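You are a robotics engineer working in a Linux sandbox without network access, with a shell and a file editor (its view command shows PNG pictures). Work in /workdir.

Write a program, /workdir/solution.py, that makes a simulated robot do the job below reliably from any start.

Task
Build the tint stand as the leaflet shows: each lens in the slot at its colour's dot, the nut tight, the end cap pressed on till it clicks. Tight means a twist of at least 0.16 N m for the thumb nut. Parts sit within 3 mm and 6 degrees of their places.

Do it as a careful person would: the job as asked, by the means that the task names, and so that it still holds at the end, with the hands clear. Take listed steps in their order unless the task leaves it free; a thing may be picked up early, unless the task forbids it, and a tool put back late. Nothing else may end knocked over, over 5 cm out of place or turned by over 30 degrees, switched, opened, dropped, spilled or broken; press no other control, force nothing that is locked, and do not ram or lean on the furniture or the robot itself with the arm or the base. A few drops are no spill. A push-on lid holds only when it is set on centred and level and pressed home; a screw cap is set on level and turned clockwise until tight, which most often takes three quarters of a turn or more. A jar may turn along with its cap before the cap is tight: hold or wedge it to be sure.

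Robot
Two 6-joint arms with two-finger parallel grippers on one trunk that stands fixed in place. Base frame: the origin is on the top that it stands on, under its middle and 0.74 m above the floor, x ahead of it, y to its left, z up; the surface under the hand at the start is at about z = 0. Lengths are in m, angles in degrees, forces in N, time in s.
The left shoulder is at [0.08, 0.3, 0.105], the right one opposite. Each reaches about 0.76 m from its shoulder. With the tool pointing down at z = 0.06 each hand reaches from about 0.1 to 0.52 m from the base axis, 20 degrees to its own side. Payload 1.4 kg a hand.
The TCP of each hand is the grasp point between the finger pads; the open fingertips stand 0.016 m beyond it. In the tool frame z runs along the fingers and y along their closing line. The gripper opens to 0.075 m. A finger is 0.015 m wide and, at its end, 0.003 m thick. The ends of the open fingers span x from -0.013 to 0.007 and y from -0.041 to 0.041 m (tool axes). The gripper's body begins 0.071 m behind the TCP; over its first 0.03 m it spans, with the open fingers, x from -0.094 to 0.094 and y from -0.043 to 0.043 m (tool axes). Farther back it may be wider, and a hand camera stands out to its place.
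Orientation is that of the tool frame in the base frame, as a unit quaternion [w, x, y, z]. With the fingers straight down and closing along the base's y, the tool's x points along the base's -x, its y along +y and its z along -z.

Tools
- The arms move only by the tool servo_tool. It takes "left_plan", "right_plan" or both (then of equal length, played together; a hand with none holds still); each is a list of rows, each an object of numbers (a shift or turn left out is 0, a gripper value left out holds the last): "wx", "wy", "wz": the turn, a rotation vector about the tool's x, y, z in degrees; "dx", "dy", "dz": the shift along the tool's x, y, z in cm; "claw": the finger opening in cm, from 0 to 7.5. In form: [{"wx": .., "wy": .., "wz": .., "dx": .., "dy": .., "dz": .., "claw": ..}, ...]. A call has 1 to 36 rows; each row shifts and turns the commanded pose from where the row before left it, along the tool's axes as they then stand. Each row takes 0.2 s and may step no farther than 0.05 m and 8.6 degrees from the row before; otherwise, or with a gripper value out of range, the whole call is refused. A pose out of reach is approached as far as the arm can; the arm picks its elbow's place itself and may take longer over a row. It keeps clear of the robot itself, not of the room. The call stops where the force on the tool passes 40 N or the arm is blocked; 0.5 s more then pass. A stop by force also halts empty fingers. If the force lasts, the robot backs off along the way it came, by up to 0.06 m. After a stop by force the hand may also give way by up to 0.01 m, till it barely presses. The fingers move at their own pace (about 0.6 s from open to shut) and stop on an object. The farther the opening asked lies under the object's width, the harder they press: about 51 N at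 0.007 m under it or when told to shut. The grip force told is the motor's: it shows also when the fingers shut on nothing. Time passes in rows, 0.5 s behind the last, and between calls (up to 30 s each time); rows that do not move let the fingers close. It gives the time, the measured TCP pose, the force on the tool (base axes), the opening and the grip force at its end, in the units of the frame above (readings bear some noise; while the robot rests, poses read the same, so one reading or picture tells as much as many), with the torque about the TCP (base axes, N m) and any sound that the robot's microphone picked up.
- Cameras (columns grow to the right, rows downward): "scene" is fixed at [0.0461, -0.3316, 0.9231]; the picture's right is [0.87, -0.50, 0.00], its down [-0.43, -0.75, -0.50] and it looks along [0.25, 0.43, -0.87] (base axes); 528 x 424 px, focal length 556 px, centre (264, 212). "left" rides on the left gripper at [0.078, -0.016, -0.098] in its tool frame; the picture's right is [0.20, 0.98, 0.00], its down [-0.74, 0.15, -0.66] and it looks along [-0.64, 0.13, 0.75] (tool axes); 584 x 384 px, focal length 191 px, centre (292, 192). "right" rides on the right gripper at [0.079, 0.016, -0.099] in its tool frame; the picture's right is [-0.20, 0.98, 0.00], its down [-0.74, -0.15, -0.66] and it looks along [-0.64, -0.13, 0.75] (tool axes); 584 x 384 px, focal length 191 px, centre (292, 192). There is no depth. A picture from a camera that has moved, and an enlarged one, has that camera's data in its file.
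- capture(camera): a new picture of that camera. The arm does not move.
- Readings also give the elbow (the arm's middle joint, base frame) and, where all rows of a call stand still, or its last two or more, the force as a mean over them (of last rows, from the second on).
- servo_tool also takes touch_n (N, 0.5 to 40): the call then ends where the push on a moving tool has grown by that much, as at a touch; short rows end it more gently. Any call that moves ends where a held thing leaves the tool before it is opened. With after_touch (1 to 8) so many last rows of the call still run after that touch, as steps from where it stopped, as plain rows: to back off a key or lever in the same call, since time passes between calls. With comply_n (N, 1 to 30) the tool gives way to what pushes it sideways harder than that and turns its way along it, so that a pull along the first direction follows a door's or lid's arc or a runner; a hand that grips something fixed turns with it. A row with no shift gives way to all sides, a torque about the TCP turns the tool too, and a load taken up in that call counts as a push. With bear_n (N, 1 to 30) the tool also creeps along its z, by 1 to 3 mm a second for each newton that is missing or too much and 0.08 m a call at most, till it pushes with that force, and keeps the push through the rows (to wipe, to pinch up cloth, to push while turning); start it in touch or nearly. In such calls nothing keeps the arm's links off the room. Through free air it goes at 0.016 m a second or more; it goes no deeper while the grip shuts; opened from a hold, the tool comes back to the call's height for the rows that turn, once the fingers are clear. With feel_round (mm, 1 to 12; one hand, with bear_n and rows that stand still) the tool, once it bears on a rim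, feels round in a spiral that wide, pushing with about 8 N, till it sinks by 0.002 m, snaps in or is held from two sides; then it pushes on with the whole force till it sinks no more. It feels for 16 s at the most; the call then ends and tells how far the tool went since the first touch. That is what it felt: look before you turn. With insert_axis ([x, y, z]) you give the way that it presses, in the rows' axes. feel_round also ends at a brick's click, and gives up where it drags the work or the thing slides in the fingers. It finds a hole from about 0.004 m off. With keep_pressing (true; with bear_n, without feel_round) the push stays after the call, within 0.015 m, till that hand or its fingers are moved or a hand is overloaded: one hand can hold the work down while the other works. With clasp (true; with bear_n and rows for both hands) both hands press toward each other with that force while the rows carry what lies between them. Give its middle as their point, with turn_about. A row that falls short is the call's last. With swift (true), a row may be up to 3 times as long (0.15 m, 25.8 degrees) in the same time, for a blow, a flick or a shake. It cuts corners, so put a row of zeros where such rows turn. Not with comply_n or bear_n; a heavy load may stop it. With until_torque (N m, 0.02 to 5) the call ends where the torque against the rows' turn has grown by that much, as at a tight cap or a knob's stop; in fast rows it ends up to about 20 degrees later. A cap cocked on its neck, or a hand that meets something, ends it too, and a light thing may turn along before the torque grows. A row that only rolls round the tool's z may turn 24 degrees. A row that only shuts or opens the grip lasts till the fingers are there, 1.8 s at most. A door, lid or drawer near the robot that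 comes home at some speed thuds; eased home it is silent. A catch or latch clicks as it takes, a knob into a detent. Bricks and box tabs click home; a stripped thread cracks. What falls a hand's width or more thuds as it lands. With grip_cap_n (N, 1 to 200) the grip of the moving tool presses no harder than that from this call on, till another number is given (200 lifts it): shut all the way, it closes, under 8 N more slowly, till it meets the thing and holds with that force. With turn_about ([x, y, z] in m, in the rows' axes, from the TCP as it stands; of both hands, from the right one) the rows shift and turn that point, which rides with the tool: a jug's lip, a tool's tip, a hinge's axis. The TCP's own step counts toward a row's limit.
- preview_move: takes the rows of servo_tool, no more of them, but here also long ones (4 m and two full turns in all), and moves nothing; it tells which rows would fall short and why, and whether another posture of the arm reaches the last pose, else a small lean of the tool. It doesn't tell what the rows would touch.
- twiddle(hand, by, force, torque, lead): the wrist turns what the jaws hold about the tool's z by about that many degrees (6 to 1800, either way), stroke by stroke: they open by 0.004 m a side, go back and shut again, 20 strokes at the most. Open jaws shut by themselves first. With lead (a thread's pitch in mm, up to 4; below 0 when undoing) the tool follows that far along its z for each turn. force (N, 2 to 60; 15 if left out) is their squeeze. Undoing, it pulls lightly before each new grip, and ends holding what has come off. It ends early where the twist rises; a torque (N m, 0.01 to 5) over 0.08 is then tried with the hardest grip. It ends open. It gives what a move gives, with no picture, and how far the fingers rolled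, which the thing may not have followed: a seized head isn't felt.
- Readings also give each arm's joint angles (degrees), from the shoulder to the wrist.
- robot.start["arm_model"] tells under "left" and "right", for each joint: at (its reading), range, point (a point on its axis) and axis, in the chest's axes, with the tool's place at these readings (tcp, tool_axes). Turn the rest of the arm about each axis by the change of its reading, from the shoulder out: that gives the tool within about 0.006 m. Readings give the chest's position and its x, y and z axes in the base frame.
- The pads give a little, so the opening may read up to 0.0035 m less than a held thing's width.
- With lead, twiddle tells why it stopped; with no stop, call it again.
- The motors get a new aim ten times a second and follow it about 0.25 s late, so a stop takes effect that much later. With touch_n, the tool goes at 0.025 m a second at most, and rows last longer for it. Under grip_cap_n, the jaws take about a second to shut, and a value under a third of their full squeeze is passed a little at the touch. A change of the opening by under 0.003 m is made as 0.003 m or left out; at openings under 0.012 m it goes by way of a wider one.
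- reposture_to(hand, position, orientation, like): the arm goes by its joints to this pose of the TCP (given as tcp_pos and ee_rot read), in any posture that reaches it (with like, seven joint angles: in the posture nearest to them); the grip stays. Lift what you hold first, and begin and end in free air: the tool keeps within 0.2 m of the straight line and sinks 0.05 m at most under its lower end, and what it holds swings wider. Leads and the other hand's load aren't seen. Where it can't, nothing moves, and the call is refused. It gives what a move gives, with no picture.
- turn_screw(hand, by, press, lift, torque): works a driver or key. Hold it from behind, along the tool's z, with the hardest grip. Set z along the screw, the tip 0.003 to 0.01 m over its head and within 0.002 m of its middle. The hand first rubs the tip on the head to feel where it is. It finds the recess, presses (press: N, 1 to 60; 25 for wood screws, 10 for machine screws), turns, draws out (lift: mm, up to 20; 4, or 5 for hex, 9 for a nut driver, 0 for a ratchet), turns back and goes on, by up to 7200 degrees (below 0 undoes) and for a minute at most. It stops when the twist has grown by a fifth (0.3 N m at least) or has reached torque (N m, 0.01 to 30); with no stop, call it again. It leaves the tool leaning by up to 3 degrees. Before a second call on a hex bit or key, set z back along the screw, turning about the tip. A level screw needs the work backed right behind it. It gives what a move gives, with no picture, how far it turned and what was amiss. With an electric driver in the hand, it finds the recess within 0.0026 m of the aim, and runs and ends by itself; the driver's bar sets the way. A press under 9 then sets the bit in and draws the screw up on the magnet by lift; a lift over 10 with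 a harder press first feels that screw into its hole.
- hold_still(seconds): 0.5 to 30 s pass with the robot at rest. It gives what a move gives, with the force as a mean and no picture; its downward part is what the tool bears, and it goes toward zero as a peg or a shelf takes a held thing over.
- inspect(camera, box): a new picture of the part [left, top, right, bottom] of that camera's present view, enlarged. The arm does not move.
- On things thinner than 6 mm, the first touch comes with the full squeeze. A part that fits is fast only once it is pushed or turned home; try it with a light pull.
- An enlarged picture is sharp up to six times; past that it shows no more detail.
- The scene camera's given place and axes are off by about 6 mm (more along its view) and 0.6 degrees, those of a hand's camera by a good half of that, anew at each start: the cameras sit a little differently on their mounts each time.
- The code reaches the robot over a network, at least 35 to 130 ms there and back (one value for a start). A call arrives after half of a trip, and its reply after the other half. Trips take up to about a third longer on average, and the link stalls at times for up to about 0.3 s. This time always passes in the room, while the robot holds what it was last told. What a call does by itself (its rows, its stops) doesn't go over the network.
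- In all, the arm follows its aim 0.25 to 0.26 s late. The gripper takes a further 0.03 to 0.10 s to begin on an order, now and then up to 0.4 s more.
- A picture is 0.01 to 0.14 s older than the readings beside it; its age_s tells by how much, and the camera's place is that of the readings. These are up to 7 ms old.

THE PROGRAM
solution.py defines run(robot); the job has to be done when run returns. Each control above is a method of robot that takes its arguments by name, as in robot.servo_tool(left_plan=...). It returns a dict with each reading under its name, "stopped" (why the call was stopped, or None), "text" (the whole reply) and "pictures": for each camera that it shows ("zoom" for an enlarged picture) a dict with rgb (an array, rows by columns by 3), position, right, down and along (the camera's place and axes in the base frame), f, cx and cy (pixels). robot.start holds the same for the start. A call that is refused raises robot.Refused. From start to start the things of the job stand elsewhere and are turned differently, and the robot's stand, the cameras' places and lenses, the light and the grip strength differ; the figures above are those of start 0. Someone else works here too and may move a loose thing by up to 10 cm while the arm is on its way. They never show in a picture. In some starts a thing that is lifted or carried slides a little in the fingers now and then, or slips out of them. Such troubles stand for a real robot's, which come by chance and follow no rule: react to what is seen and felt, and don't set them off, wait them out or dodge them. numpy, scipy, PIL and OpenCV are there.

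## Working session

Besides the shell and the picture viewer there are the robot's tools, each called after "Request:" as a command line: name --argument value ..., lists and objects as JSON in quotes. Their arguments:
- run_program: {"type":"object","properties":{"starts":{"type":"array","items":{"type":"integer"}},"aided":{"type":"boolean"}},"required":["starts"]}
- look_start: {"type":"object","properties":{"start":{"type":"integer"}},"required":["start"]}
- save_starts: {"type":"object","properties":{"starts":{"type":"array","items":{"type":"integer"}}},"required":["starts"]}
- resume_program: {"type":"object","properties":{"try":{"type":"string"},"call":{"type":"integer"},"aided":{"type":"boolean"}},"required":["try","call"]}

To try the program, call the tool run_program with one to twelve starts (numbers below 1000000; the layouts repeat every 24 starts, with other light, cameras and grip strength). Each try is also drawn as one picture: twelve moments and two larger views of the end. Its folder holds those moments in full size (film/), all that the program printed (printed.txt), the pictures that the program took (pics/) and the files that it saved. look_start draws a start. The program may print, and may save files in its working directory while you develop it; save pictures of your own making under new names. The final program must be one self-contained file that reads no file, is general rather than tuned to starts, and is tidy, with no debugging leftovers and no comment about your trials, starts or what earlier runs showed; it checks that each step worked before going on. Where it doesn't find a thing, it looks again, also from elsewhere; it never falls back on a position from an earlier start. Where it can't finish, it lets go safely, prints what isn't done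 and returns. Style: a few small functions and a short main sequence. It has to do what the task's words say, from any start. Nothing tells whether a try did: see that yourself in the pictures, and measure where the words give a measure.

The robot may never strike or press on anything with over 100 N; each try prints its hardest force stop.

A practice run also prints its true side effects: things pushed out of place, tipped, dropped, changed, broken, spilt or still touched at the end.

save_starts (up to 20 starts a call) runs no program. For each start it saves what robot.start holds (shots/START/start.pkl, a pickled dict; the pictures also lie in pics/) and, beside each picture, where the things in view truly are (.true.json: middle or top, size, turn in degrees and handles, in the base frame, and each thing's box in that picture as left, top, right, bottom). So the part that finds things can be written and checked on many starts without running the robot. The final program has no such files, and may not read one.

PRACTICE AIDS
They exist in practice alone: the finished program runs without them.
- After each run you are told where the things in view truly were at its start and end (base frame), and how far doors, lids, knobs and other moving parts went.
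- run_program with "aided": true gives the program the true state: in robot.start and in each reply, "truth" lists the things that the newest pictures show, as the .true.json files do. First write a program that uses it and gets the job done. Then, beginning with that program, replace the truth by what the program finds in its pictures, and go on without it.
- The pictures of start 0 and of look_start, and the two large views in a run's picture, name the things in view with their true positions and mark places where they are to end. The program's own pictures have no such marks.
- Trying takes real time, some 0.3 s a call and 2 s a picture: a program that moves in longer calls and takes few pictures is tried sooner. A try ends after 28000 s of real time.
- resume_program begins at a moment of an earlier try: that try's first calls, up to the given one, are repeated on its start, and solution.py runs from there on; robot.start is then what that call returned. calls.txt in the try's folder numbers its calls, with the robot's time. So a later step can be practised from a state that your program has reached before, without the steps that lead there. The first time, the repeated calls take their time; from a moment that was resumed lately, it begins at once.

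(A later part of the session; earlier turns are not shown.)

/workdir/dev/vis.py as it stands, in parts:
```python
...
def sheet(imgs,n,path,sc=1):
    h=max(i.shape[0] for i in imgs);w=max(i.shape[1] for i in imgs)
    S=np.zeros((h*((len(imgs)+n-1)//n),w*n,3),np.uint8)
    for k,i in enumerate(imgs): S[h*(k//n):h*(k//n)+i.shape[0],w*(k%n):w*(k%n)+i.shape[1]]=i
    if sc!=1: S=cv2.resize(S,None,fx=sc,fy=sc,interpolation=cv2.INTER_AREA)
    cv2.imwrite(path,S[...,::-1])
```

Request:
run_program --starts '[0,1,2,3,4,5]' --aided true

```text
start 0: the program ran to its end; ended at 164 s after 95 calls; force stops 0; side effects: ts spacer0 is still touched; picture: runs/049_start0/film.png
truly, at the start (base frame, m): spindle base middle [0.302, 0.169, 0.1], turned 143.0 degrees; foot collar middle [0.24, 0.038, 0.007], turned -78.0 degrees; sample lens middle [0.488, -0.188, 0.031], turned -88.0 degrees; sample lens middle [0.423, 0.321, 0.031], turned -65.0 degrees; sample lens middle [0.439, -0.131, 0.031], turned -88.0 degrees; sample lens middle [0.442, 0.394, 0.031], turned -65.0 degrees; sample lens middle [0.485, -0.072, 0.031], turned -88.0 degrees; sample lens middle [0.374, 0.427, 0.031], turned -65.0 degrees; sample lens middle [0.44, -0.189, 0.031], turned -88.0 degrees; sample lens middle [0.418, 0.447, 0.031], turned -65.0 degrees; large tier middle [0.157, 0.471, 0.015], turned 115.0 degrees; sample lens middle [0.437, -0.073, 0.031], turned -88.0 degrees; sample lens middle [0.398, 0.374, 0.031], turned -65.0 degrees; sample lens middle [0.466, 0.341, 0.031], turned -65.0 degrees; sample lens middle [0.487, -0.13, 0.031], turned -88.0 degrees; small tier middle [0.119, 0.084, 0.015], turned 65.0 degrees
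truly, at the end (base frame, m): spindle base middle [0.302, 0.169, 0.1], turned 143.0 degrees; foot collar middle [0.411, 0.09, 0.007], turned -93.0 degrees; sample lens middle [0.488, -0.188, 0.031], turned -88.0 degrees; sample lens middle [0.423, 0.321, 0.031], turned -65.0 degrees; sample lens middle [0.439, -0.131, 0.031], turned -88.0 degrees; sample lens middle [0.442, 0.394, 0.031], turned -65.0 degrees; sample lens middle [0.485, -0.072, 0.031], turned -88.0 degrees; sample lens middle [0.374, 0.427, 0.031], turned -65.0 degrees; sample lens middle [0.44, -0.189, 0.031], turned -88.0 degrees; sample lens middle [0.418, 0.447, 0.031], turned -65.0 degrees; large tier middle [0.157, 0.471, 0.015], turned 115.0 degrees; sample lens middle [0.437, -0.073, 0.031], turned -88.0 degrees; sample lens middle [0.398, 0.374, 0.031], turned -65.0 degrees; sample lens middle [0.466, 0.341, 0.031], turned -65.0 degrees; sample lens middle [0.487, -0.13, 0.031], turned -88.0 degrees; small tier middle [0.119, 0.084, 0.015], turned 65.0 degrees
Stopped: the left arm was stopped: out of reach. Not done: stand, collar, large tier, blue, teal, green, yellow, pink, purple, orange, red, spacer, small tier, brown, brown, grey, grey, spacer, drum, nut, cap.

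start 1: the program ran to its end; ended at 1798 s after 1005 calls; force stops 0; side effects: none; picture: runs/049_start1/film.png
truly, at the start (base frame, m): spindle base middle [0.35, -0.125, 0.1], turned 56.0 degrees; foot collar middle [0.366, 0.015, 0.007], turned -4.0 degrees; sample lens middle [0.468, -0.404, 0.031], turned -113.0 degrees; sample lens middle [0.44, 0.039, 0.031], turned -86.0 degrees; sample lens middle [0.446, -0.332, 0.031], turned -113.0 degrees; sample lens middle [0.484, 0.1, 0.031], turned -86.0 degrees; sample lens middle [0.512, -0.297, 0.031], turned -113.0 degrees; sample lens middle [0.432, 0.154, 0.031], turned -86.0 degrees; sample lens middle [0.423, -0.386, 0.031], turned -113.0 degrees; sample lens middle [0.48, 0.158, 0.031], turned -86.0 degrees; large tier middle [0.249, 0.206, 0.015], turned -17.0 degrees; sample lens middle [0.468, -0.279, 0.031], turned -113.0 degrees; sample lens middle [0.436, 0.096, 0.031], turned -86.0 degrees; sample lens middle [0.488, 0.042, 0.031], turned -86.0 degrees; sample lens middle [0.49, -0.351, 0.031], turned -113.0 degrees; small tier middle [0.18, -0.348, 0.015], turned 78.0 degrees
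truly, at the end (base frame, m): spindle base middle [0.244, -0.002, 0.1], turned -2.0 degrees; foot collar middle [0.243, -0.002, 0.021], turned 9.0 degrees; sample lens middle [0.241, -0.062, 0.057], turned 177.0 degrees; sample lens middle [0.284, -0.046, 0.057], turned -139.0 degrees; sample lens middle [0.303, -0.005, 0.057], turned -93.0 degrees; sample lens middle [0.288, 0.038, 0.057], turned -47.0 degrees; sample lens middle [0.247, 0.058, 0.057], turned 178.0 degrees; sample lens middle [0.204, 0.043, 0.057], turned -139.0 degrees; sample lens middle [0.184, 0.001, 0.057], turned -92.0 degrees; sample lens middle [0.199, -0.042, 0.057], turned -47.0 degrees; large tier middle [0.244, -0.002, 0.043], turned -3.0 degrees; sample lens middle [0.246, 0.029, 0.115], turned 178.0 degrees; sample lens middle [0.213, 0.0, 0.115], turned -95.0 degrees; sample lens middle [0.242, -0.033, 0.115], turned -6.0 degrees; sample lens middle [0.275, -0.004, 0.115], turned -94.0 degrees; small tier middle [0.244, -0.002, 0.101], turned -4.0 degrees
The tint stand is built.

start 2: the program ran to its end; ended at 1420 s after 818 calls; force stops 0; side effects: ts grey1 is still touched; picture: runs/049_start2/film.png
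truly, at the start (base frame, m): spindle base middle [0.177, 0.187, 0.1], turned 80.0 degrees; foot collar middle [0.232, 0.07, 0.007], turned -55.0 degrees; sample lens middle [0.498, -0.137, 0.031], turned -92.0 degrees; sample lens middle [0.4, 0.396, 0.031], turned -94.0 degrees; sample lens middle [0.452, -0.077, 0.031], turned -92.0 degrees; sample lens middle [0.452, 0.45, 0.031], turned -94.0 degrees; sample lens middle [0.503, -0.021, 0.031], turned -92.0 degrees; sample lens middle [0.408, 0.511, 0.031], turned -94.0 degrees; sample lens middle [0.45, -0.135, 0.031], turned -92.0 degrees; sample lens middle [0.456, 0.508, 0.031], turned -94.0 degrees; large tier middle [0.283, 0.43, 0.015], turned 94.0 degrees; sample lens middle [0.455, -0.019, 0.031], turned -92.0 degrees; sample lens middle [0.404, 0.453, 0.031], turned -94.0 degrees; sample lens middle [0.448, 0.392, 0.031], turned -94.0 degrees; sample lens middle [0.5, -0.079, 0.031], turned -92.0 degrees; small tier middle [0.43, 0.147, 0.015], turned -129.0 degrees
truly, at the end (base frame, m): spindle base middle [0.245, 0.0, 0.1], turned 0.0 degrees; foot collar middle [0.245, 0.001, 0.021], turned -20.0 degrees; sample lens middle [0.246, -0.06, 0.057], turned -178.0 degrees; sample lens middle [0.288, -0.041, 0.057], turned 46.0 degrees; sample lens middle [0.305, 0.001, 0.057], turned -90.0 degrees; sample lens middle [0.287, 0.044, 0.057], turned 136.0 degrees; sample lens middle [0.244, 0.06, 0.057], turned -179.0 degrees; sample lens middle [0.202, 0.042, 0.057], turned 46.0 degrees; sample lens middle [0.185, -0.001, 0.057], turned -88.0 degrees; sample lens middle [0.204, -0.042, 0.057], turned 136.0 degrees; large tier middle [0.245, 0.0, 0.043], turned 1.0 degrees; sample lens middle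 [0.457, -0.018, 0.031], turned -92.0 degrees; sample lens middle [0.214, -0.003, 0.115], turned 95.0 degrees; sample lens middle [0.252, -0.029, 0.14], turned -175.0 degrees; sample lens middle [0.274, 0.002, 0.115], turned -85.0 degrees; small tier middle [0.245, 0.0, 0.101], turned 5.0 degrees
Stopped: the left arm was stopped: out of reach. Not done: grey, grey, spacer, drum, nut, cap.

start 3: the program ran to its end; ended at 444 s after 274 calls; force stops 0; side effects: none; picture: runs/049_start3/film.png
truly, at the start (base frame, m): spindle base middle [0.295, -0.071, 0.1], turned -3.0 degrees; foot collar middle [0.319, -0.29, 0.007], turned -61.0 degrees; sample lens middle [0.548, -0.361, 0.031], turned -77.0 degrees; sample lens middle [0.413, 0.236, 0.031], turned -91.0 degrees; sample lens middle [0.488, -0.316, 0.031], turned -77.0 degrees; sample lens middle [0.463, 0.293, 0.031], turned -91.0 degrees; sample lens middle [0.521, -0.248, 0.031], turned -77.0 degrees; sample lens middle [0.416, 0.352, 0.031], turned -91.0 degrees; sample lens middle [0.501, -0.372, 0.031], turned -77.0 degrees; sample lens middle [0.464, 0.351, 0.031], turned -91.0 degrees; large tier middle [0.259, 0.164, 0.015], turned -15.0 degrees; sample lens middle [0.474, -0.259, 0.031], turned -77.0 degrees; sample lens middle [0.415, 0.294, 0.031], turned -91.0 degrees; sample lens middle [0.461, 0.235, 0.031], turned -91.0 degrees; sample lens middle [0.534, -0.304, 0.031], turned -77.0 degrees; small tier middle [0.184, -0.31, 0.015], turned 13.0 degrees
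truly, at the end (base frame, m): spindle base middle [0.25, -0.006, 0.1], turned -3.0 degrees; sample lens middle [0.548, -0.361, 0.031], turned -77.0 degrees; sample lens middle [0.414, 0.236, 0.031], turned -91.0 degrees; sample lens middle [0.488, -0.316, 0.031], turned -77.0 degrees; sample lens middle [0.463, 0.293, 0.031], turned -91.0 degrees; sample lens middle [0.521, -0.248, 0.031], turned -77.0 degrees; sample lens middle [0.209, 0.037, 0.057], turned 42.0 degrees; sample lens middle [0.501, -0.372, 0.031], turned -77.0 degrees; sample lens middle [0.464, 0.351, 0.031], turned -91.0 degrees; large tier middle [0.25, -0.007, 0.043], turned -1.0 degrees; sample lens middle [0.474, -0.259, 0.031], turned -77.0 degrees; sample lens middle [0.415, 0.294, 0.031], turned -91.0 degrees; sample lens middle [0.462, 0.235, 0.031], turned -91.0 degrees; sample lens middle [0.534, -0.304, 0.031], turned -77.0 degrees; small tier middle [0.184, -0.31, 0.015], turned 13.0 degrees; tier spacer middle [0.395, 0.09, 0.014], turned 34.0 degrees
Stopped: no pose to move the teal lens. Not done: teal, green, yellow, pink, purple, orange, red, spacer, small tier, brown, brown, grey, grey, spacer, drum, nut, cap.

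start 4: the program ran to its end; ended at 873 s after 525 calls; force stops 0; side effects: none; picture: runs/049_start4/film.png
truly, at the start (base frame, m): spindle base middle [0.253, -0.028, 0.1], turned -26.0 degrees; foot collar middle [0.208, -0.376, 0.007], turned 92.0 degrees; sample lens middle [0.48, -0.341, 0.031], turned -93.0 degrees; sample lens middle [0.413, 0.153, 0.031], turned -101.0 degrees; sample lens middle [0.435, -0.281, 0.031], turned -93.0 degrees; sample lens middle [0.471, 0.2, 0.031], turned -101.0 degrees; sample lens middle [0.485, -0.225, 0.031], turned -93.0 degrees; sample lens middle [0.436, 0.266, 0.031], turned -101.0 degrees; sample lens middle [0.432, -0.339, 0.031], turned -93.0 degrees; sample lens middle [0.483, 0.257, 0.031], turned -101.0 degrees; large tier middle [0.234, 0.218, 0.015], turned -138.0 degrees; sample lens middle [0.437, -0.223, 0.031], turned -93.0 degrees; sample lens middle [0.424, 0.209, 0.031], turned -101.0 degrees; sample lens middle [0.46, 0.143, 0.031], turned -101.0 degrees; sample lens middle [0.483, -0.283, 0.031], turned -93.0 degrees; small tier middle [0.198, -0.206, 0.015], turned -34.0 degrees
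truly, at the end (base frame, m): spindle base middle [0.239, -0.002, 0.1], turned -2.0 degrees; sample lens middle [0.481, -0.341, 0.031], turned -93.0 degrees; sample lens middle [0.413, 0.153, 0.031], turned -102.0 degrees; sample lens middle [0.299, -0.003, 0.057], turned -92.0 degrees; sample lens middle [0.282, 0.04, 0.057], turned -46.0 degrees; sample lens middle [0.24, 0.058, 0.057], turned 180.0 degrees; sample lens middle [0.197, 0.041, 0.057], turned 43.0 degrees; sample lens middle [0.179, -0.002, 0.057], turned 90.0 degrees; sample lens middle [0.196, -0.044, 0.057], turned 134.0 degrees; large tier middle [0.239, -0.002, 0.043], turned -1.0 degrees; sample lens middle [0.438, -0.223, 0.031], turned -93.0 degrees; sample lens middle [0.425, 0.209, 0.031], turned -102.0 degrees; sample lens middle [0.46, 0.143, 0.031], turned -102.0 degrees; sample lens middle [0.483, -0.283, 0.031], turned -93.0 degrees; small tier middle [0.198, -0.206, 0.015], turned -34.0 degrees; tier spacer middle [0.539, -0.292, 0.014], turned 6.0 degrees
Stopped: no pose to move the orange lens. Not done: orange, red, spacer, small tier, brown, brown, grey, grey, spacer, drum, nut, cap.

start 5: the program ran to its end; ended at 1898 s after 1054 calls; force stops 0; side effects: none; picture: runs/049_start5/film.png
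truly, at the start (base frame, m): spindle base middle [0.285, -0.073, 0.1], turned 59.0 degrees; foot collar middle [0.477, -0.02, 0.007], turned 127.0 degrees; sample lens middle [0.517, -0.425, 0.031], turned -58.0 degrees; sample lens middle [0.443, 0.093, 0.031], turned -89.0 degrees; sample lens middle [0.446, -0.402, 0.031], turned -58.0 degrees; sample lens middle [0.489, 0.152, 0.031], turned -89.0 degrees; sample lens middle [0.456, -0.327, 0.031], turned -58.0 degrees; sample lens middle [0.44, 0.209, 0.031], turned -89.0 degrees; sample lens middle [0.477, -0.451, 0.031], turned -58.0 degrees; sample lens middle [0.488, 0.21, 0.031], turned -89.0 degrees; large tier middle [0.28, 0.214, 0.015], turned -112.0 degrees; sample lens middle [0.415, -0.353, 0.031], turned -58.0 degrees; sample lens middle [0.441, 0.151, 0.031], turned -89.0 degrees; sample lens middle [0.491, 0.094, 0.031], turned -89.0 degrees; sample lens middle [0.487, -0.376, 0.031], turned -58.0 degrees; small tier middle [0.192, -0.251, 0.015], turned 53.0 degrees
truly, at the end (base frame, m): spindle base middle [0.238, 0.011, 0.1], turned -4.0 degrees; sample lens middle [0.24, -0.049, 0.057], turned 1.0 degrees; sample lens middle [0.206, 0.017, 0.115], turned -101.0 degrees; sample lens middle [0.298, 0.012, 0.057], turned 91.0 degrees; sample lens middle [0.28, 0.054, 0.057], turned -45.0 degrees; sample lens middle [0.195, 0.053, 0.057], turned -135.0 degrees; sample lens middle [0.178, 0.01, 0.057], turned 92.0 degrees; sample lens middle [0.197, -0.032, 0.057], turned -44.0 degrees; large tier middle [0.238, 0.011, 0.043], turned 1.0 degrees; sample lens middle [0.245, 0.043, 0.115], turned -11.0 degrees; sample lens middle [0.269, 0.005, 0.115], turned -100.0 degrees; sample lens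 middle [0.233, -0.019, 0.115], turned -10.0 degrees; sample lens middle [0.283, -0.032, 0.057], turned 46.0 degrees; small tier middle [0.238, 0.011, 0.101], turned -11.0 degrees; tier spacer middle [0.238, 0.012, 0.13], turned 150.0 degrees; name drum middle [0.239, 0.012, 0.157], turned 40.0 degrees
The tint stand is built.
```

```bash
cd /workdir; for s in 1 5; do echo == $s; grep -E 'stack|!!|stand at|station|flat lead|FELT|again|cap at|slid|DONE (nut|cap)' runs/049_start$s/log.txt | sed -e "s/spindle base/B/; s/large tier/L/; s/small tier/S/" | cut -c1-200; done
```

```text
== 1
[101 162s] station [0.24 0.  ] 0.05470055657094852 []
[143 227s] flat lead 30.596305183232644
[143 227s] stand at [0.243  0.0021 0.0001] -29.250860882181797
[185 294s] flat lead 28.557893562703185
[185 294s] stand at [ 0.2417 -0.0012  0.    ] -91.052239079152
[185 294s]    stack [('B', [0.244, -0.002, 0.1], -1.0, 0), ('L', [0.249, 0.206, 0.015], -17.0, 0), ('S', [0.18, -0.348, 0.015], 78.0, 0)]
[211 338s] slid [ 0.426  -0.0831  0.1069] [2.0, 3.2, 1.4]
[218 346s]    stack [('B', [0.244, -0.002, 0.1], -1.0, 0), ('L', [0.249, 0.206, 0.015], -17.0, 0), ('S', [0.18, -0.348, 0.015], 78.0, 0)]
[245 392s] slid [ 0.082  -2.0176 -1.1297] [2.3, -2.8, -0.5]
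[252 401s]    stack [('B', [0.244, -0.002, 0.1], -1.0, 0), ('L', [0.244, -0.002, 0.043], 0.0, 0), ('S', [0.18, -0.348, 0.015], 78.0, 0)]
[552 874s] slid [-0.2923  0.1743 -1.0787] [1.3, -3.1, 2.6]
[559 882s]    stack [('B', [0.244, -0.002, 0.1], -1.0, 0), ('L', [0.244, -0.002, 0.043], -2.0, 0), ('S', [0.18, -0.348, 0.015], 78.0, 0)]
[602 975s] slid [ 0.0971  0.59   -0.0434] [2.3, 3.8, 0.9]
[609 983s]    stack [('B', [0.244, -0.002, 0.1], -1.0, 0), ('L', [0.244, -0.002, 0.043], -2.0, 0), ('S', [0.244, -0.002, 0.101], -1.0, 0)]
[775 1252s] slid [ 0.107   0.0049 -0.0027] [1.8, 3.9, 2.8]
[782 1260s]    stack [('B', [0.244, -0.002, 0.1], -1.0, 0), ('L', [0.244, -0.002, 0.043], -2.0, 0), ('S', [0.245, -0.002, 0.101], -3.0, 0)]
[806 1302s] slid [-0.5526 -0.6418 -0.492 ] [2.9, -4.0, 2.2]
[813 1311s]    stack [('B', [0.244, -0.002, 0.1], -1.0, 0), ('L', [0.244, -0.002, 0.043], -2.0, 0), ('S', [0.245, -0.002, 0.101], -3.0, 0)]
[839 1352s] FELT [ 0.5775  0.4897 -0.0472] False stopped in row 3 (right hand): it sank and bears again, or is held from two sides; the commanded pose is now the measured one
[975 1737s] CHECKPOINT 975 DONE nut real 2014 cpu 124
[975 1737s]    stack [('B', [0.244, -0.002, 0.1], -2.0, 0), ('L', [0.244, -0.002, 0.043], -3.0, 0), ('S', [0.244, -0.002, 0.101], -4.0, 0)]
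[997 1772s] FELT [-0.8682  0.1862  1.3353] True stopped in row 3 (right hand): it sank and bears again, or is held from two sides; the commanded pose is now the measured one
[998 1790s] again True [-1.0325  0.3762 -0.8436] .3689]
[1005 1798s] cap at 0.19040991717142777
[1005 1798s] CHECKPOINT 1005 DONE cap real 2116 cpu 128
[1005 1798s]    stack [('B', [0.244, -0.002, 0.1], -2.0, 0), ('L', [0.244, -0.002, 0.043], -3.0, 0), ('S', [0.244, -0.002, 0.101], -4.0, 0)]
== 5
[77 118s] station [0.24 0.  ] 0.06334658898312298 ['drum']
[137 220s] flat lead 20.714184988298967
[137 220s] stand at [0.2432 0.0018 0.0001] -26.542379029654157
[179 287s] flat lead 17.647594814759984
[179 287s] stand at [0.2424 0.0005 0.    ] -96.34205681967312
[220 351s] flat lead 19.412497341749713
[220 351s] stand at [0.2428 0.0018 0.    ] -90.76737947441144
[220 351s]    stack [('B', [0.239, 0.007, 0.1], 0.0, 0), ('L', [0.28, 0.214, 0.015], -112.0, 0), ('S', [0.192, -0.251, 0.015], 53.0, 0)]
[246 397s] slid [ 0.5777 -0.01    0.9773] [1.9, 3.8, 1.4]
[253 406s]    stack [('B', [0.239, 0.007, 0.1], 0.0, 0), ('L', [0.28, 0.214, 0.015], -112.0, 0), ('S', [0.192, -0.251, 0.015], 53.0, 0)]
[295 485s] slid [-0.33    0.322  -0.6092] [0.4, -3.0, -1.4]
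[302 494s]    stack [('B', [0.239, 0.007, 0.1], 0.0, 0), ('L', [0.238, 0.008, 0.043], 1.0, 0), ('S', [0.192, -0.251, 0.015], 53.0, 0)]
[598 981s] slid [-0.2652 -0.1608  0.7265] [1.9, 3.5, 1.5]
[605 990s]    stack [('B', [0.239, 0.008, 0.1], 0.0, 0), ('L', [0.239, 0.007, 0.043], 9.0, 0), ('S', [0.192, -0.251, 0.015], 53.0, 0)]
[631 1036s] slid [ 0.7637  0.2031 -0.2738] [2.3, 3.9, 0.6]
[638 1044s]    stack [('B', [0.239, 0.008, 0.1], 0.0, 0), ('L', [0.239, 0.007, 0.043], 9.0, 0), ('S', [0.239, 0.007, 0.101], 2.0, 0)]
[789 1290s] slid [-0.2643  0.2566  0.8596] [2.3, 4.4, 2.5]
[796 1298s]    stack [('B', [0.239, 0.008, 0.1], 0.0, 0), ('L', [0.239, 0.007, 0.043], 8.0, 0), ('S', [0.239, 0.007, 0.101], 0.0, 0)]
[816 1332s] slid [ 0.1246 -0.4136  0.1526] [1.8, 3.7, 3.0]
[823 1340s]    stack [('B', [0.239, 0.008, 0.1], 0.0, 0), ('L', [0.239, 0.007, 0.043], 8.0, 0), ('S', [0.239, 0.007, 0.101], 0.0, 0)]
[846 1389s] FELT [-0.5561  0.6107 -0.1348] False None
[1020 1826s] CHECKPOINT 1020 DONE nut real 2277 cpu 125
[1020 1826s]    stack [('B', [0.238, 0.011, 0.1], -4.0, 0), ('L', [0.238, 0.011, 0.043], 1.0, 0), ('S', [0.238, 0.011, 0.101], -11.0, 0)]
[1046 1871s] FELT [0.4823 0.0663 1.634 ] True stopped in row 3 (right hand): it sank and bears again, or is held from two sides; the commanded pose is now the measured one
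[1047 1889s] again True [-1.0289  0.5433 -0.1754] , 0.3689]
[1054 1898s] cap at 0.19083877489179113
[1054 1898s] CHECKPOINT 1054 DONE cap real 2394 cpu 130
[1054 1898s]    stack [('B', [0.238, 0.011, 0.1], -4.0, 0), ('L', [0.238, 0.011, 0.043], 1.0, 0), ('S', [0.238, 0.011, 0.101], -11.0, 0)]
```

```bash
cd /workdir; for s in 0 2 3 4; do echo == $s; grep -v '  fit' runs/049_start$s/log.txt | grep -v -E '^(left|right)_|^chest|^time|joints allow' | grep -B7 -A4 -m1 '!!' | cut -c1-250; done
```

```text
== 0
[71 123s] set_down right
[80 138s] park right
[81 143s] carry_to spacer
[81 143s] pick left spacer
[90 158s] set_down left
[91 160s] stop time: 159.8
left hand out of reach, approached as far as the arm can: row 6 (row 6: the arm would meet the other arm; short by 0.004 m and 1.0 degrees)
[91 160s] !! Trouble in set_down the left arm was stopped: out of reach
[91 160s] !! Trouble in carry_to the left arm was stopped: out of reach
[91 160s] !! trouble the left arm was stopped: out of reach
[91 160s] recover
[92 161s] stop time: 160.7
== 2
[93 170s] park left
[94 173s] carry_to nut
[94 173s] pick left nut
[105 192s] set_down left
[113 209s] park left
[114 214s] carry_to stand
[114 214s] pick right stand
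[129 241s] !! Trouble in pick the stand does not sit right in the hand
[129 241s] !! Trouble in carry_to the stand does not sit right in the hand
[129 241s] !! trouble the stand does not sit right in the hand
[129 241s] recover
[129 241s] park left
== 3
[222 368s] line up [-0.8 -2.7  7.2 -0.5 -0.7  0.2]
[225 371s] line up [-0.6  0.7  1.1  0.  -0.1 -0. ]
[229 380s] PECK [ 0.2042  0.2682 -2.0147] [-0.5333 -0.1218  1.8721  0.0728  0.23   -1.131 ] [True, True] [-2.0, 0.4, 0.7]
[233 384s] park left
[234 390s] SEATED True [-0.1079 -0.0546  0.0301  0.1103 -0.4243 -0.9012]
[234 390s] CHECKPOINT 234 DONE blue lens real 391 cpu 42
[234 390s] lens scores [[-inf, -inf], [-inf, -inf]]
[234 390s] !! trouble no pose to move the teal lens
[234 390s] recover
[234 390s] park left
[235 391s] park right
[238 393s] survey
== 4
[473 799s] PECK [-0.4043 -0.414  -2.5967] [-0.84   -0.2454  3.1368 -0.2933 -0.2329  0.7935] [True, True] [-0.1, -0.1, 2.9]
[476 802s] line up [-1.  -1.7  2.6  0.1  0.   0.9]
[480 810s] PECK [-0.3557 -0.1457 -1.4139] [-0.6055  0.1471  1.3929 -0.5304 -0.1672  0.8593] [True, True] [0.9, 3.0, 1.1]
[484 814s] park right
[485 819s] SEATED True [-0.0583 -0.025   0.0159 -0.1765 -0.2428  0.5186]
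[485 819s] CHECKPOINT 485 DONE purple lens real 820 cpu 84
[485 819s] lens scores [[-inf, -inf], [-inf, -inf]]
[485 819s] !! trouble no pose to move the orange lens
[485 819s] recover
[485 819s] park left
[486 820s] park right
[489 822s] survey
```

```bash
cd /workdir; for s in 5 1; do echo == $s; grep -E 'stroke|\] H ' runs/049_start$s/log.txt | cut -c1-210 | awk '{ if ($3=="stroke") {$5=sprintf("%.0f",$5)}; print }' | tail -32; done; grep -E 'fit .* nut' runs/049_start5/log.txt | tail -22 | cut -c1-150
```

```text
== 5
[867 1434s] stroke False 107 0.026 [0.04, -0.08, 0.07] [-2.5, 2.6, -0.1] [0]
[871 1450s] stroke False 108 0.0278 [0.08, -0.2, 0.1] [-2.3, 1.9, -0.5] [0]
[875 1464s] stroke False 107 0.027 [0.25, 0.18, 0.12] [-2.6, 2.3, 1.1] [0]
[878 1465s] H 0.17635960285287616
[881 1480s] stroke False 107 0.026 [0.15, 0.14, 0.05] [-1.1, -0.4, 0.3] [0]
[885 1495s] stroke False 108 0.0278 [0.03, -0.06, 0.1] [-4.2, 3.6, 1.3] [0]
[889 1510s] stroke False 108 0.026 [0.13, -0.2, 0.07] [-5.1, 1.7, 0.2] [0]
[892 1511s] H 0.1752238960829399
[895 1527s] stroke False 108 0.0275 [0.1, -0.05, 0.08] [-4.0, 2.2, 0.3] [0]
[899 1540s] stroke False 107 0.027 [0.21, 0.04, 0.09] [-4.8, 1.7, 0.0] [0]
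[903 1556s] stroke False 108 0.0262 [0.17, -0.06, 0.06] [-4.6, 2.4, -0.2] [0]
[906 1557s] H 0.17408026399381996
[909 1571s] stroke False 108 0.0278 [-0.06, -0.28, 0.08] [-5.6, 3.4, -0.4] [0]
[913 1586s] stroke False 107 0.026 [0.3, 0.07, 0.09] [-3.1, 1.1, -0.2] [0]
[917 1601s] stroke False 108 0.0275 [-0.09, -0.25, 0.07] [-5.1, 3.1, 0.3] [0]
[920 1602s] H 0.17286780105660032
[923 1616s] stroke False 108 0.027 [-0.01, -0.05, 0.06] [-4.7, 2.5, -0.2] [0]
[927 1632s] stroke False 108 0.026 [0.03, -0.12, 0.08] [-4.7, 2.4, -1.3] [0]
[931 1648s] stroke False 107 0.0278 [0.15, -0.27, 0.09] [-5.8, 1.6, -0.2] [0]
[934 1649s] H 0.17171240680137448
[937 1663s] stroke False 109 0.026 [-0.26, -0.42, 0.09] [-7.3, 2.9, 0.1] [0]
[941 1677s] stroke False 108 0.0278 [0.23, -0.22, 0.06] [-5.2, 0.9, -0.1] [0]
[945 1692s] stroke False 109 0.026 [-0.44, -0.48, 0.09] [-6.2, 3.6, 0.0] [0]
[948 1693s] H 0.17061840212759297
[951 1708s] stroke False 108 0.0275 [-0.13, -0.27, 0.05] [-5.3, 3.0, 0.9] [0]
[955 1719s] stroke True 11 0.0275 [-0.23, 0.12, -0.08] [-1.4, 5.7, 0.4] [0]
[994 1773s] stroke False 110 0.026 [-0.06, -0.09, 0.07] [-7.4, 3.5, -3.8] [0, 0.09, 0.11, 0.08, 0.08, 0.1, 0.07, 0.12, 0.07, 0.08, 0.08, 0.1, 0.1, 0.12, 0.13, 0.13, 0.12, 0.11, 0.13, 0.12, 0.08,
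[998 1790s] stroke False 107 0.0278 [0.15, -0.25, 0.1] [-6.0, 2.1, 0.3] [0]
[1001 1791s] H 0.16943129263126383
[1004 1802s] stroke True 38 0.027 [0.03, -0.04, -0.18] [0.1, 1.9, -0.4] [0]
[1014 1817s] stroke True 20 0.0275 [-0.25, -0.12, 0.46] [-0.4, -2.4, 5.3] [0, 0.25, 0.22, 0.29, 0.33, 0.33, 0.39, 0.46]
[1017 1818s] H 0.16896730242129746
== 1
[858 1384s] H 0.17774694273490083
[861 1398s] stroke False 107 0.027 [0.04, 0.2, 0.1] [1.8, -3.2, 0.3] [0]
[865 1414s] stroke False 107 0.0277 [-0.07, 0.18, 0.11] [-0.1, -4.6, -0.7] [0]
[869 1428s] stroke False 108 0.0259 [0.06, -0.01, 0.07] [-1.3, -5.8, 0.6] [0]
[872 1430s] H 0.17663392531956962
[875 1443s] stroke False 108 0.0277 [-0.1, 0.3, 0.08] [0.1, -3.9, 0.1] [0]
[879 1458s] stroke False 107 0.027 [-0.3, 0.23, 0.1] [-0.1, 0.3, 2.2] [0]
[883 1473s] stroke False 107 0.0259 [-0.01, 0.32, 0.09] [2.2, -2.2, -0.6] [0]
[886 1474s] H 0.17548833481757922
[889 1487s] stroke False 107 0.0277 [-0.16, 0.2, 0.13] [1.0, -4.4, -0.8] [0]
[893 1502s] stroke False 107 0.0263 [-0.23, 0.1, 0.11] [-1.1, -2.5, -0.6] [0]
[897 1517s] stroke False 107 0.0274 [0.19, 0.12, 0.13] [0.3, -4.9, 0.1] [0]
[900 1519s] H 0.17434399705962564
[903 1533s] stroke False 108 0.0274 [-0.18, 0.03, 0.1] [-0.2, -4.3, 0.0] [0]
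[907 1548s] stroke False 107 0.0259 [0.06, 0.28, 0.11] [-0.5, -5.6, 0.3] [0]
[911 1563s] stroke False 108 0.0281 [-0.02, 0.25, 0.07] [1.4, -2.5, 0.7] [0]
[914 1564s] H 0.1732445855888893
[917 1577s] stroke False 108 0.0266 [0.04, 0.19, 0.07] [0.3, -5.4, 0.0] [0]
[921 1592s] stroke False 107 0.0274 [0.03, 0.24, 0.09] [-0.4, -4.6, 0.2] [0]
[925 1607s] stroke False 109 0.0277 [0.28, -0.13, 0.08] [-2.0, -6.0, -0.7] [0]
[928 1608s] H 0.1721141585915526
[931 1622s] stroke False 108 0.0259 [0.06, 0.34, 0.07] [1.3, -1.1, 0.3] [0]
[935 1636s] stroke False 108 0.0277 [0.26, 0.39, 0.04] [0.8, -3.4, 0.2] [0]
[939 1652s] stroke False 107 0.0266 [0.01, 0.06, 0.08] [-0.7, -4.5, -0.4] [0]
[942 1654s] H 0.17101322630389598
[945 1668s] stroke False 107 0.0274 [0.06, 0.18, 0.06] [-1.1, -4.1, 0.1] [0]
[949 1685s] stroke False 107 0.0277 [-0.28, 0.17, 0.09] [0.2, -3.1, -0.7] [0]
[953 1699s] stroke False 107 0.0259 [-0.18, 0.26, 0.1] [-1.1, -4.5, -1.6] [0]
[956 1700s] H 0.16983255566568745
[959 1712s] stroke True 77 0.0277 [-0.01, 0.14, -0.22] [2.4, 3.6, 4.9] [0]
[969 1728s] stroke True 21 0.0259 [0.13, -0.13, 0.36] [3.0, 2.1, 3.2] [0, 0.2, 0.2, 0.24, 0.25, 0.29, 0.41, 0.36]
[972 1729s] H 0.16964371021041239
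[856 1403s]   fit left nut 0.89 moved [ 0.3 -0.3  0.4 -0.1 -0.  -0.1] 
[857 1403s]   fit right nut 0.83 moved [-0.   0.  -0.1  0.  -0.  -0. ] 
[863 1420s]   fit left nut 0.92 moved [ 0.1  0.1  0.1 -0.2 -0.4  0.1] 
[864 1420s]   fit right nut 0.91 moved [ 0.3 -0.3 -0.6  0.1  0.1 -0.1] 
[877 1465s]   fit left nut 0.83 moved [ 0.2  0.2  0.2 -0.1 -0.4 -0.1] 
[878 1465s]   fit right nut 0.93 moved [ 0.2  0.2 -0.3  0.   0.1 -0.1] 
[891 1511s]   fit left nut 0.92 moved [ 0.2 -0.3  0.3 -0.  -0.4 -0.1] 
[892 1511s]   fit right nut 0.89 moved [ 0.2  0.7 -0.3 -0.1  0.1  0.1] 
[905 1557s]   fit left nut 0.86 moved [ 0.1 -0.3  0.2 -0.1 -0.3 -0.2] 
[906 1557s]   fit right nut 0.87 moved [ 0.1  0.6 -0.2 -0.1  0.   0.3] 
[919 1602s]   fit left nut 0.77 moved [-0.  -0.2  0.1  0.2 -0.2  0. ] 
[920 1602s]   fit right nut 0.84 moved [ 0.1  0.7 -0.1 -0.2 -0.   0.2] 
[933 1649s]   fit left nut 0.77 moved [-0.  -0.5  0.2  0.1 -0.3 -0.1] 
[934 1649s]   fit right nut 0.84 moved [ 0.1  0.8 -0.2 -0.1  0.   0.3] 
[947 1693s]   fit left nut 0.83 moved [-0.2 -0.5  0.  -0.2 -0.2  0.1] 
[948 1693s]   fit right nut 0.88 moved [-0.1  0.8 -0.  -0.1  0.   0.2] 
[1000 1791s]   fit left nut 0.64 moved [-0.8 -1.5 -0.2 -0.   0.1 -0.4] 
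[1000 1791s]   fit left nut 0.72 moved [-1.1 -2.1 -0.1 -0.3  0.1 -0.3] 
[1000 1791s]   fit left nut 0.79 moved [-2.1 -2.9 -0.  -0.3  0.  -2. ] 
[1001 1791s]   fit right nut 0.93 moved [-0.5  2.1  0.   0.1 -0.2  0.8] 
[1016 1818s]   fit left nut 0.78 moved [-1.5  0.2  0.1 -0.1 -0.  -0. ] 
[1017 1818s]   fit right nut 0.83 moved [ 0.2  0.2 -0.4  0.1 -0.  -0.3] 
```

```bash
cd /workdir; python3 - <<'EOF'
import sys,glob; sys.path.insert(0,'dev')
import vis,cv2
fs=[f for f in sorted(glob.glob('runs/049_start5/ov/*nut.jpg')) if int(f.split('/')[-1][:4]) in (905,906,933,934,947,948,1000,1001,1016,1017)]
seen=set(); fs=[f for f in fs if not (f.split('/')[-1][:4] in seen or seen.add(f.split('/')[-1][:4]))]
vis.sheet([cv2.imread(f)[...,::-1] for f in fs[0::2]+fs[1::2]],5,'v.png',0.68)
EOF
```

```text
(no output)
```

View /workdir/v.png

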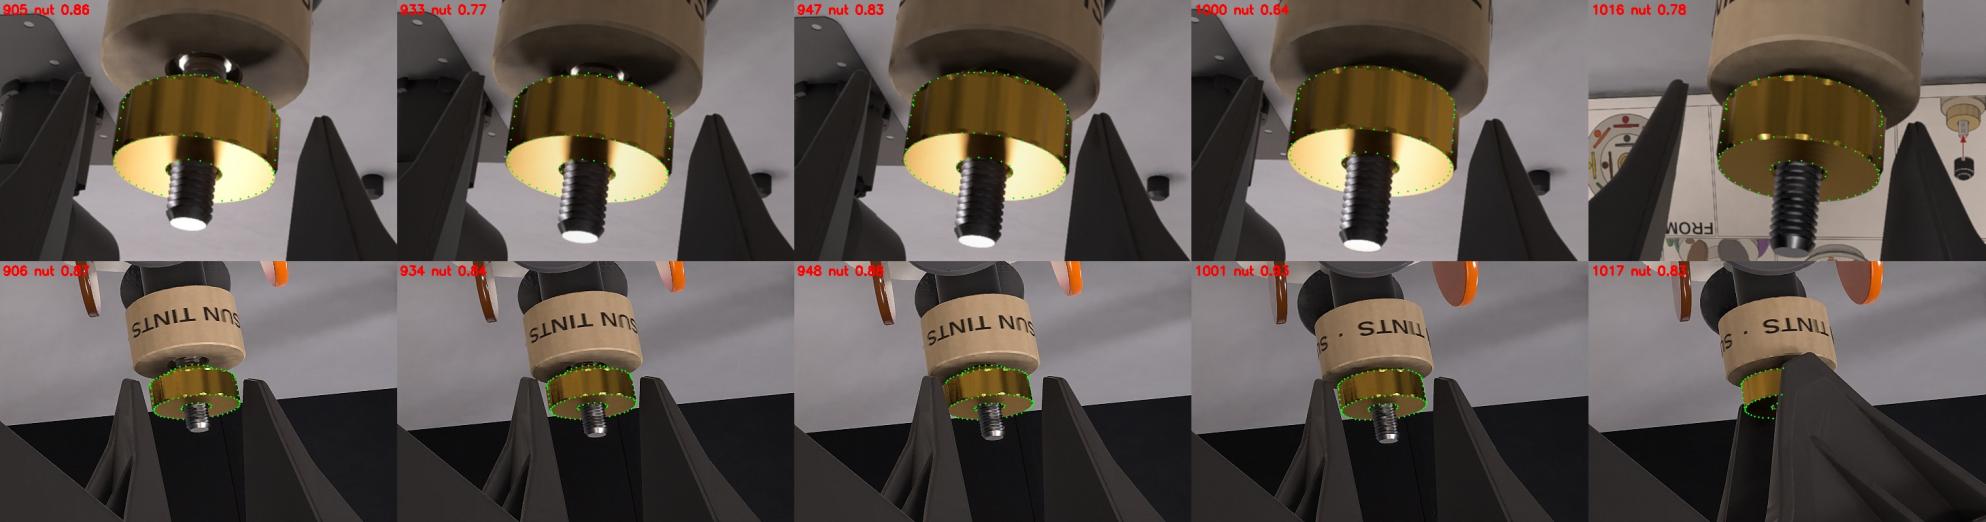

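```bash
cd /workdir; sed -n '/pick right stand/,/CHECKPOINT/p' runs/049_start2/log.txt | grep -v -E '^(left|right)_|^chest|^time|joints allow' | head -50 | cut -c1-190; echo ...;  grep -v '  fit' runs/049_start2/log.txt | grep -v -E '^(left|right)_|^chest|^time|joints allow' | tail -60 | head -48| cut -c1-220
```

```text
[114 214s] pick right stand
[117 221s]   fit right stand 0.69 moved [ 0.8  0.6  0.   0.  -0.  -0. ] err [-6.1  1.9 -0.4] dyaw 10 tilt 0 z [0.0, 0.199]
[117 221s]   fit right stand 0.69 moved [ 0.9  0.6  0.   0.  -0.   0.1] err [-6.   1.9 -0.4] dyaw 10 tilt 0 z [0.0, 0.199]
[117 221s]   fit right stand 0.7 moved [ 1.3  0.8  0.   0.  -0.   1.9] err [-5.6  2.1 -0.4] dyaw 12 tilt 0 z [0.0, 0.199]
[122 228s]   fit right stand 0.65 moved [ 0.1  0.   0.  -0.  -0.  -0. ] err [-6.   1.9 -0.4] dyaw 10 tilt 0 z [0.0, 0.199]
[122 228s]   fit right stand 0.67 moved [ 0.3 -0.3  0.  -0.   0.   0.4] err [-5.7  1.6 -0.4] dyaw 10 tilt 0 z [0.0, 0.199]
[122 228s]   fit right stand 0.64 moved [ 0.3  0.2  0.  -0.   0.   4.1] err [-5.7  2.1 -0.4] dyaw 14 tilt 0 z [0.0, 0.199]
[129 241s] !! Trouble in pick the stand does not sit right in the hand
[129 241s] !! Trouble in carry_to the stand does not sit right in the hand
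[129 241s] !! trouble the stand does not sit right in the hand
[129 241s] recover
[129 241s] park left
[132 247s] park right
[133 253s] survey
[138 265s]   fit left large tier 0.96 moved [-0. -0.  0.  0. -0.  0.] err [-6.1  2.9  0.2] dyaw 0 tilt 0 z [0.0, 0.03]
[139 265s]   fit left small tier 0.98 moved [-0.1  0.  -0.   0.   0.   0. ] err [-3.9  2.2 -0.1] dyaw 0 tilt 0 z [0.0, 0.03]
[140 265s]   fit left rack 0.89 moved [ 0.   0.1 -0.  -0.  -0.   0. ] 
[141 265s]   fit left stand 0.87 moved [-1.3 -2.8  0.   0.   0.   0. ] err [-5.3  1.2 -0.5] dyaw 0 tilt 0 z [0.0, 0.199]
[141 265s] park left
[143 278s] park right
[144 280s] park left
[145 282s] park right
[146 283s] park left
[147 285s] park right
[148 286s] station [0.24 0.  ] 0.06747054741345138 []
[148 286s] carry_to stand
[148 286s] pick right stand
[151 294s]   fit right stand 0.67 moved [-0.1  0.1  0.  -0.  -0.  -0. ] err [-5.4  1.3 -0.5] dyaw -0 tilt 0 z [0.0, 0.199]
[151 294s]   fit right stand 0.68 moved [-0.1  0.3  0.  -0.  -0.  -0. ] err [-5.4  1.5 -0.5] dyaw -0 tilt 0 z [0.0, 0.199]
[151 294s]   fit right stand 0.68 moved [-0.1  0.6  0.  -0.  -0.  -0.4] err [-5.4  1.8 -0.5] dyaw -0 tilt 0 z [0.0, 0.199]
[153 296s]   fit right stand 0.69 moved [ 0.  -0.1 -0.  -0.   0.  -0. ] err [-5.3  1.3 -0.5] dyaw -0 tilt 0 z [0.0, 0.199]
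[153 296s]   fit right stand 0.69 moved [-0.5  0.  -0.  -0.   0.  -0.1] err [-5.8  1.3 -0.5] dyaw -0 tilt 0 z [0.0, 0.199]
[153 296s]   fit right stand 0.7 moved [-0.7 -0.1 -0.  -0.   0.   2.9] err [-6.   1.2 -0.5] dyaw 3 tilt 0 z [0.0, 0.199]
[161 309s]   fit right stand 0.71 moved [ 0.9  5.   1.4  0.7 -0.1  0.1] err [-4.5  1.7  2.7] dyaw -8 tilt 1 z [0.018, 0.22]
[161 309s] set_down right
[163 312s]   fit right stand 0.67 moved [ 0.1  0.3 -0.3  0.2 -0.1  0.1] err [-4.5 -0.2  0.9] dyaw -8 tilt 2 z [0.024, 0.227]
[163 312s]   fit right stand 0.7 moved [ 0.3  0.6 -0.6  0.5 -0.3 -0.2] err [-4.7 -0.2  0.6] dyaw -8 tilt 2 z [0.024, 0.227]
[163 312s]   fit right stand 0.71 moved [ 0.1  1.2  0.1 -2.  -0.6 -2. ] err [-2.3  4.1  1.2] dyaw -10 tilt 2 z [0.024, 0.227]
[168 321s]   fit right stand 0.48 moved [-0.8  6.3 -0.  -0.   0.  -0.1] err [-0.8  3.8 -0.5] dyaw -8 tilt 0 z [0.0, 0.199]
[168 321s]   fit right stand 0.5 moved [-0.7  6.1 -0.  -0.   0.   1.7] err [-0.9  3.6 -0.5] dyaw -6 tilt 0 z [0.0, 0.199]
[168 321s]   fit right stand 0.54 moved [-0.9  7.1 -0.  -0.   0.   7.6] err [-0.5  4.5 -0.5] dyaw 0 tilt 0 z [0.0, 0.199]
[168 321s] park right
[169 326s] find_flat
[172 331s]   fit left stand 0.89 moved [-0.4 -2.6  0.  -0.   0.   0.3] err [-2.7  2.  -0.5] dyaw -7 tilt 0 z [0.0, 0.199]
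[175 334s]   fit left stand 0.89 moved [-0.3  0.3  0.  -0.  -0.   0.2] err [-2.8  2.5 -0.5] dyaw -7 tilt 0 z [0.0, 0.199]
[178 338s]   fit left stand 0.83 moved [-0.1 -0.  -0.   0.  -0.  -0.4] err [-2.8  2.5 -0.5] dyaw -8 tilt 0 z [0.0, 0.199]
[179 338s] park left
[183 347s]   fit right stand 0.8 moved [-0.5 -0.8  0.  -0.   0.  -0.2] err [-3.7  2.2 -0.5] dyaw -8 tilt 0 z [0.0, 0.199]
[186 351s]   fit right stand 0.65 moved [ 0.4 -0.2 -0.  -0.  -0.   0. ] err [-3.6  1.8 -0.5] dyaw -8 tilt 0 z [0.0, 0.199]
[186 351s]   fit right stand 0.53 moved [-0.6 -0.8 -0.   0.  -0.   0.1] err [-4.7  2.  -0.5] dyaw -8 tilt 0 z [0.0, 0.199]
...
[675 1166s] CHECKPOINT 675 DONE spacer real 1097 cpu 89
[675 1166s]    stack [('spindle base', [0.245, 0.0, 0.1], 0.0, 0), ('large tier', [0.245, 0.0, 0.043], 0.0, 0), ('small tier', [0.43, 0.147, 0.015], -129.0, 0)]
[675 1166s] carry_to small tier
[675 1166s] pick left small tier
[684 1179s] set_down left
[692 1196s] park left
[693 1200s] pick left small tier
[707 1231s] line up [-1.9 -0.7  6.5 -0.1 -1.5  1.5]
[710 1234s] line up [ 0.5  0.9  0.3  0.4 -0.   0.5]
[715 1244s] down [0.0013 0.     0.204 ] [ 0.8324 -1.3491  2.296 ] [3.5, -4.7, 2.7]
[718 1250s] down [0.    0.    0.172] [ 1.5748 -0.0673 -7.358 ] [-0.3, 2.5, 14.8]
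[720 1256s] down [0.    0.    0.172] [ 0.8947 -0.2769 -7.5647] [0.2, 1.9, 14.3]
[722 1261s] down [ 0.0001 -0.0001  0.172 ] [ 0.5586  0.0575 -0.1261] [4.4, -3.5, 2.6]
[723 1265s] slid [-0.8523 -0.4884 -0.2199] [2.9, -3.6, 1.3]
[727 1269s] park left
[730 1273s] CHECKPOINT 730 DONE small tier real 1198 cpu 93
[730 1273s]    stack [('spindle base', [0.245, 0.0, 0.1], 0.0, 0), ('large tier', [0.245, 0.0, 0.043], 0.0, 0), ('small tier', [0.245, 0.0, 0.101], 5.0, 0)]
[730 1273s] lens scores [[-4.8, -inf], [-inf, -inf]]
[730 1273s] pick left brown lens
[746 1304s] line up [ 1.9  0.7 11.5 -0.2 -0.5  0.1]
[750 1308s] line up [ 0.2 -0.2  0.3 -0.   0.2  0.1]
[757 1321s] PECK [-0.1781 -0.3649 -0.8865] [ 0.1081 -0.3754  1.0706  0.2572  0.1226  0.0058] [True, True] [-0.1, -1.5, 2.3]
[761 1325s] park left
[762 1330s] SEATED True [ 0.055  -0.0709  0.032   0.1797  0.2174 -0.103 ]
[762 1330s] CHECKPOINT 762 DONE brown lens real 1252 cpu 97
[762 1330s] lens scores [[-inf, -inf], [-4.9, -inf]]
[762 1330s] pick right brown lens
[778 1351s] line up [-2.9  1.3  7.3  0.4  0.7 -0. ]
[782 1355s] line up [ 0.3  0.1 -0.1  0.1  0.  -0.1]
[786 1364s] PECK [ 1.3201  1.2395 -7.395 ] [-1.377   0.2228 10.1023 -1.4378 -1.0935 -1.8742] [True, True] [-0.1, -1.6, 14.5]
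[789 1367s] line up [-1.   1.5  3.2  0.6  0.6  1.1]
[796 1380s] PECK [0.5901 0.607  0.257 ] [-0.5876 -0.3328  0.8289 -0.7244  0.1957  1.7794] [True, True] [2.2, 2.7, 4.2]
[800 1384s] park right
[801 1390s] SEATED True [ 0.3531 -0.6193  0.5068 -5.3383  0.2794 -0.4109]
[801 1390s] CHECKPOINT 801 DONE brown lens real 1319 cpu 103
[801 1390s] lens scores [[-5.4, -inf], [-inf, -inf]]
[801 1390s] pick left grey lens
[814 1415s] stop time: 1415.3
left hand out of reach, approached as far as the arm can: row 35 (row 35: joint 4 at its end (1 is at the shoulder); short by 0.009 m and 2.0 degrees)
[814 1415s] !! trouble the left arm was stopped: out of reach
[814 1415s] recover
[815 1416s] stop time: 1416.3
left hand out of reach, approached as far as the arm can: row 2 (row 2: joint 4 at its end (1 is at the shoulder); short by 0.005 m and 0.0 degrees)
[815 1416s] !! Trouble in recover the left arm was stopped: out of reach
[815 1416s] !! trouble the left arm was stopped: out of reach
[815 1416s] recover
[816 1417s] stop time: 1417.4
left hand out of reach, approached as far as the arm can: row 2 (row 2: joint 4 at its end (1 is at the shoulder); short by 0.004 m and 0.0 degrees)
```

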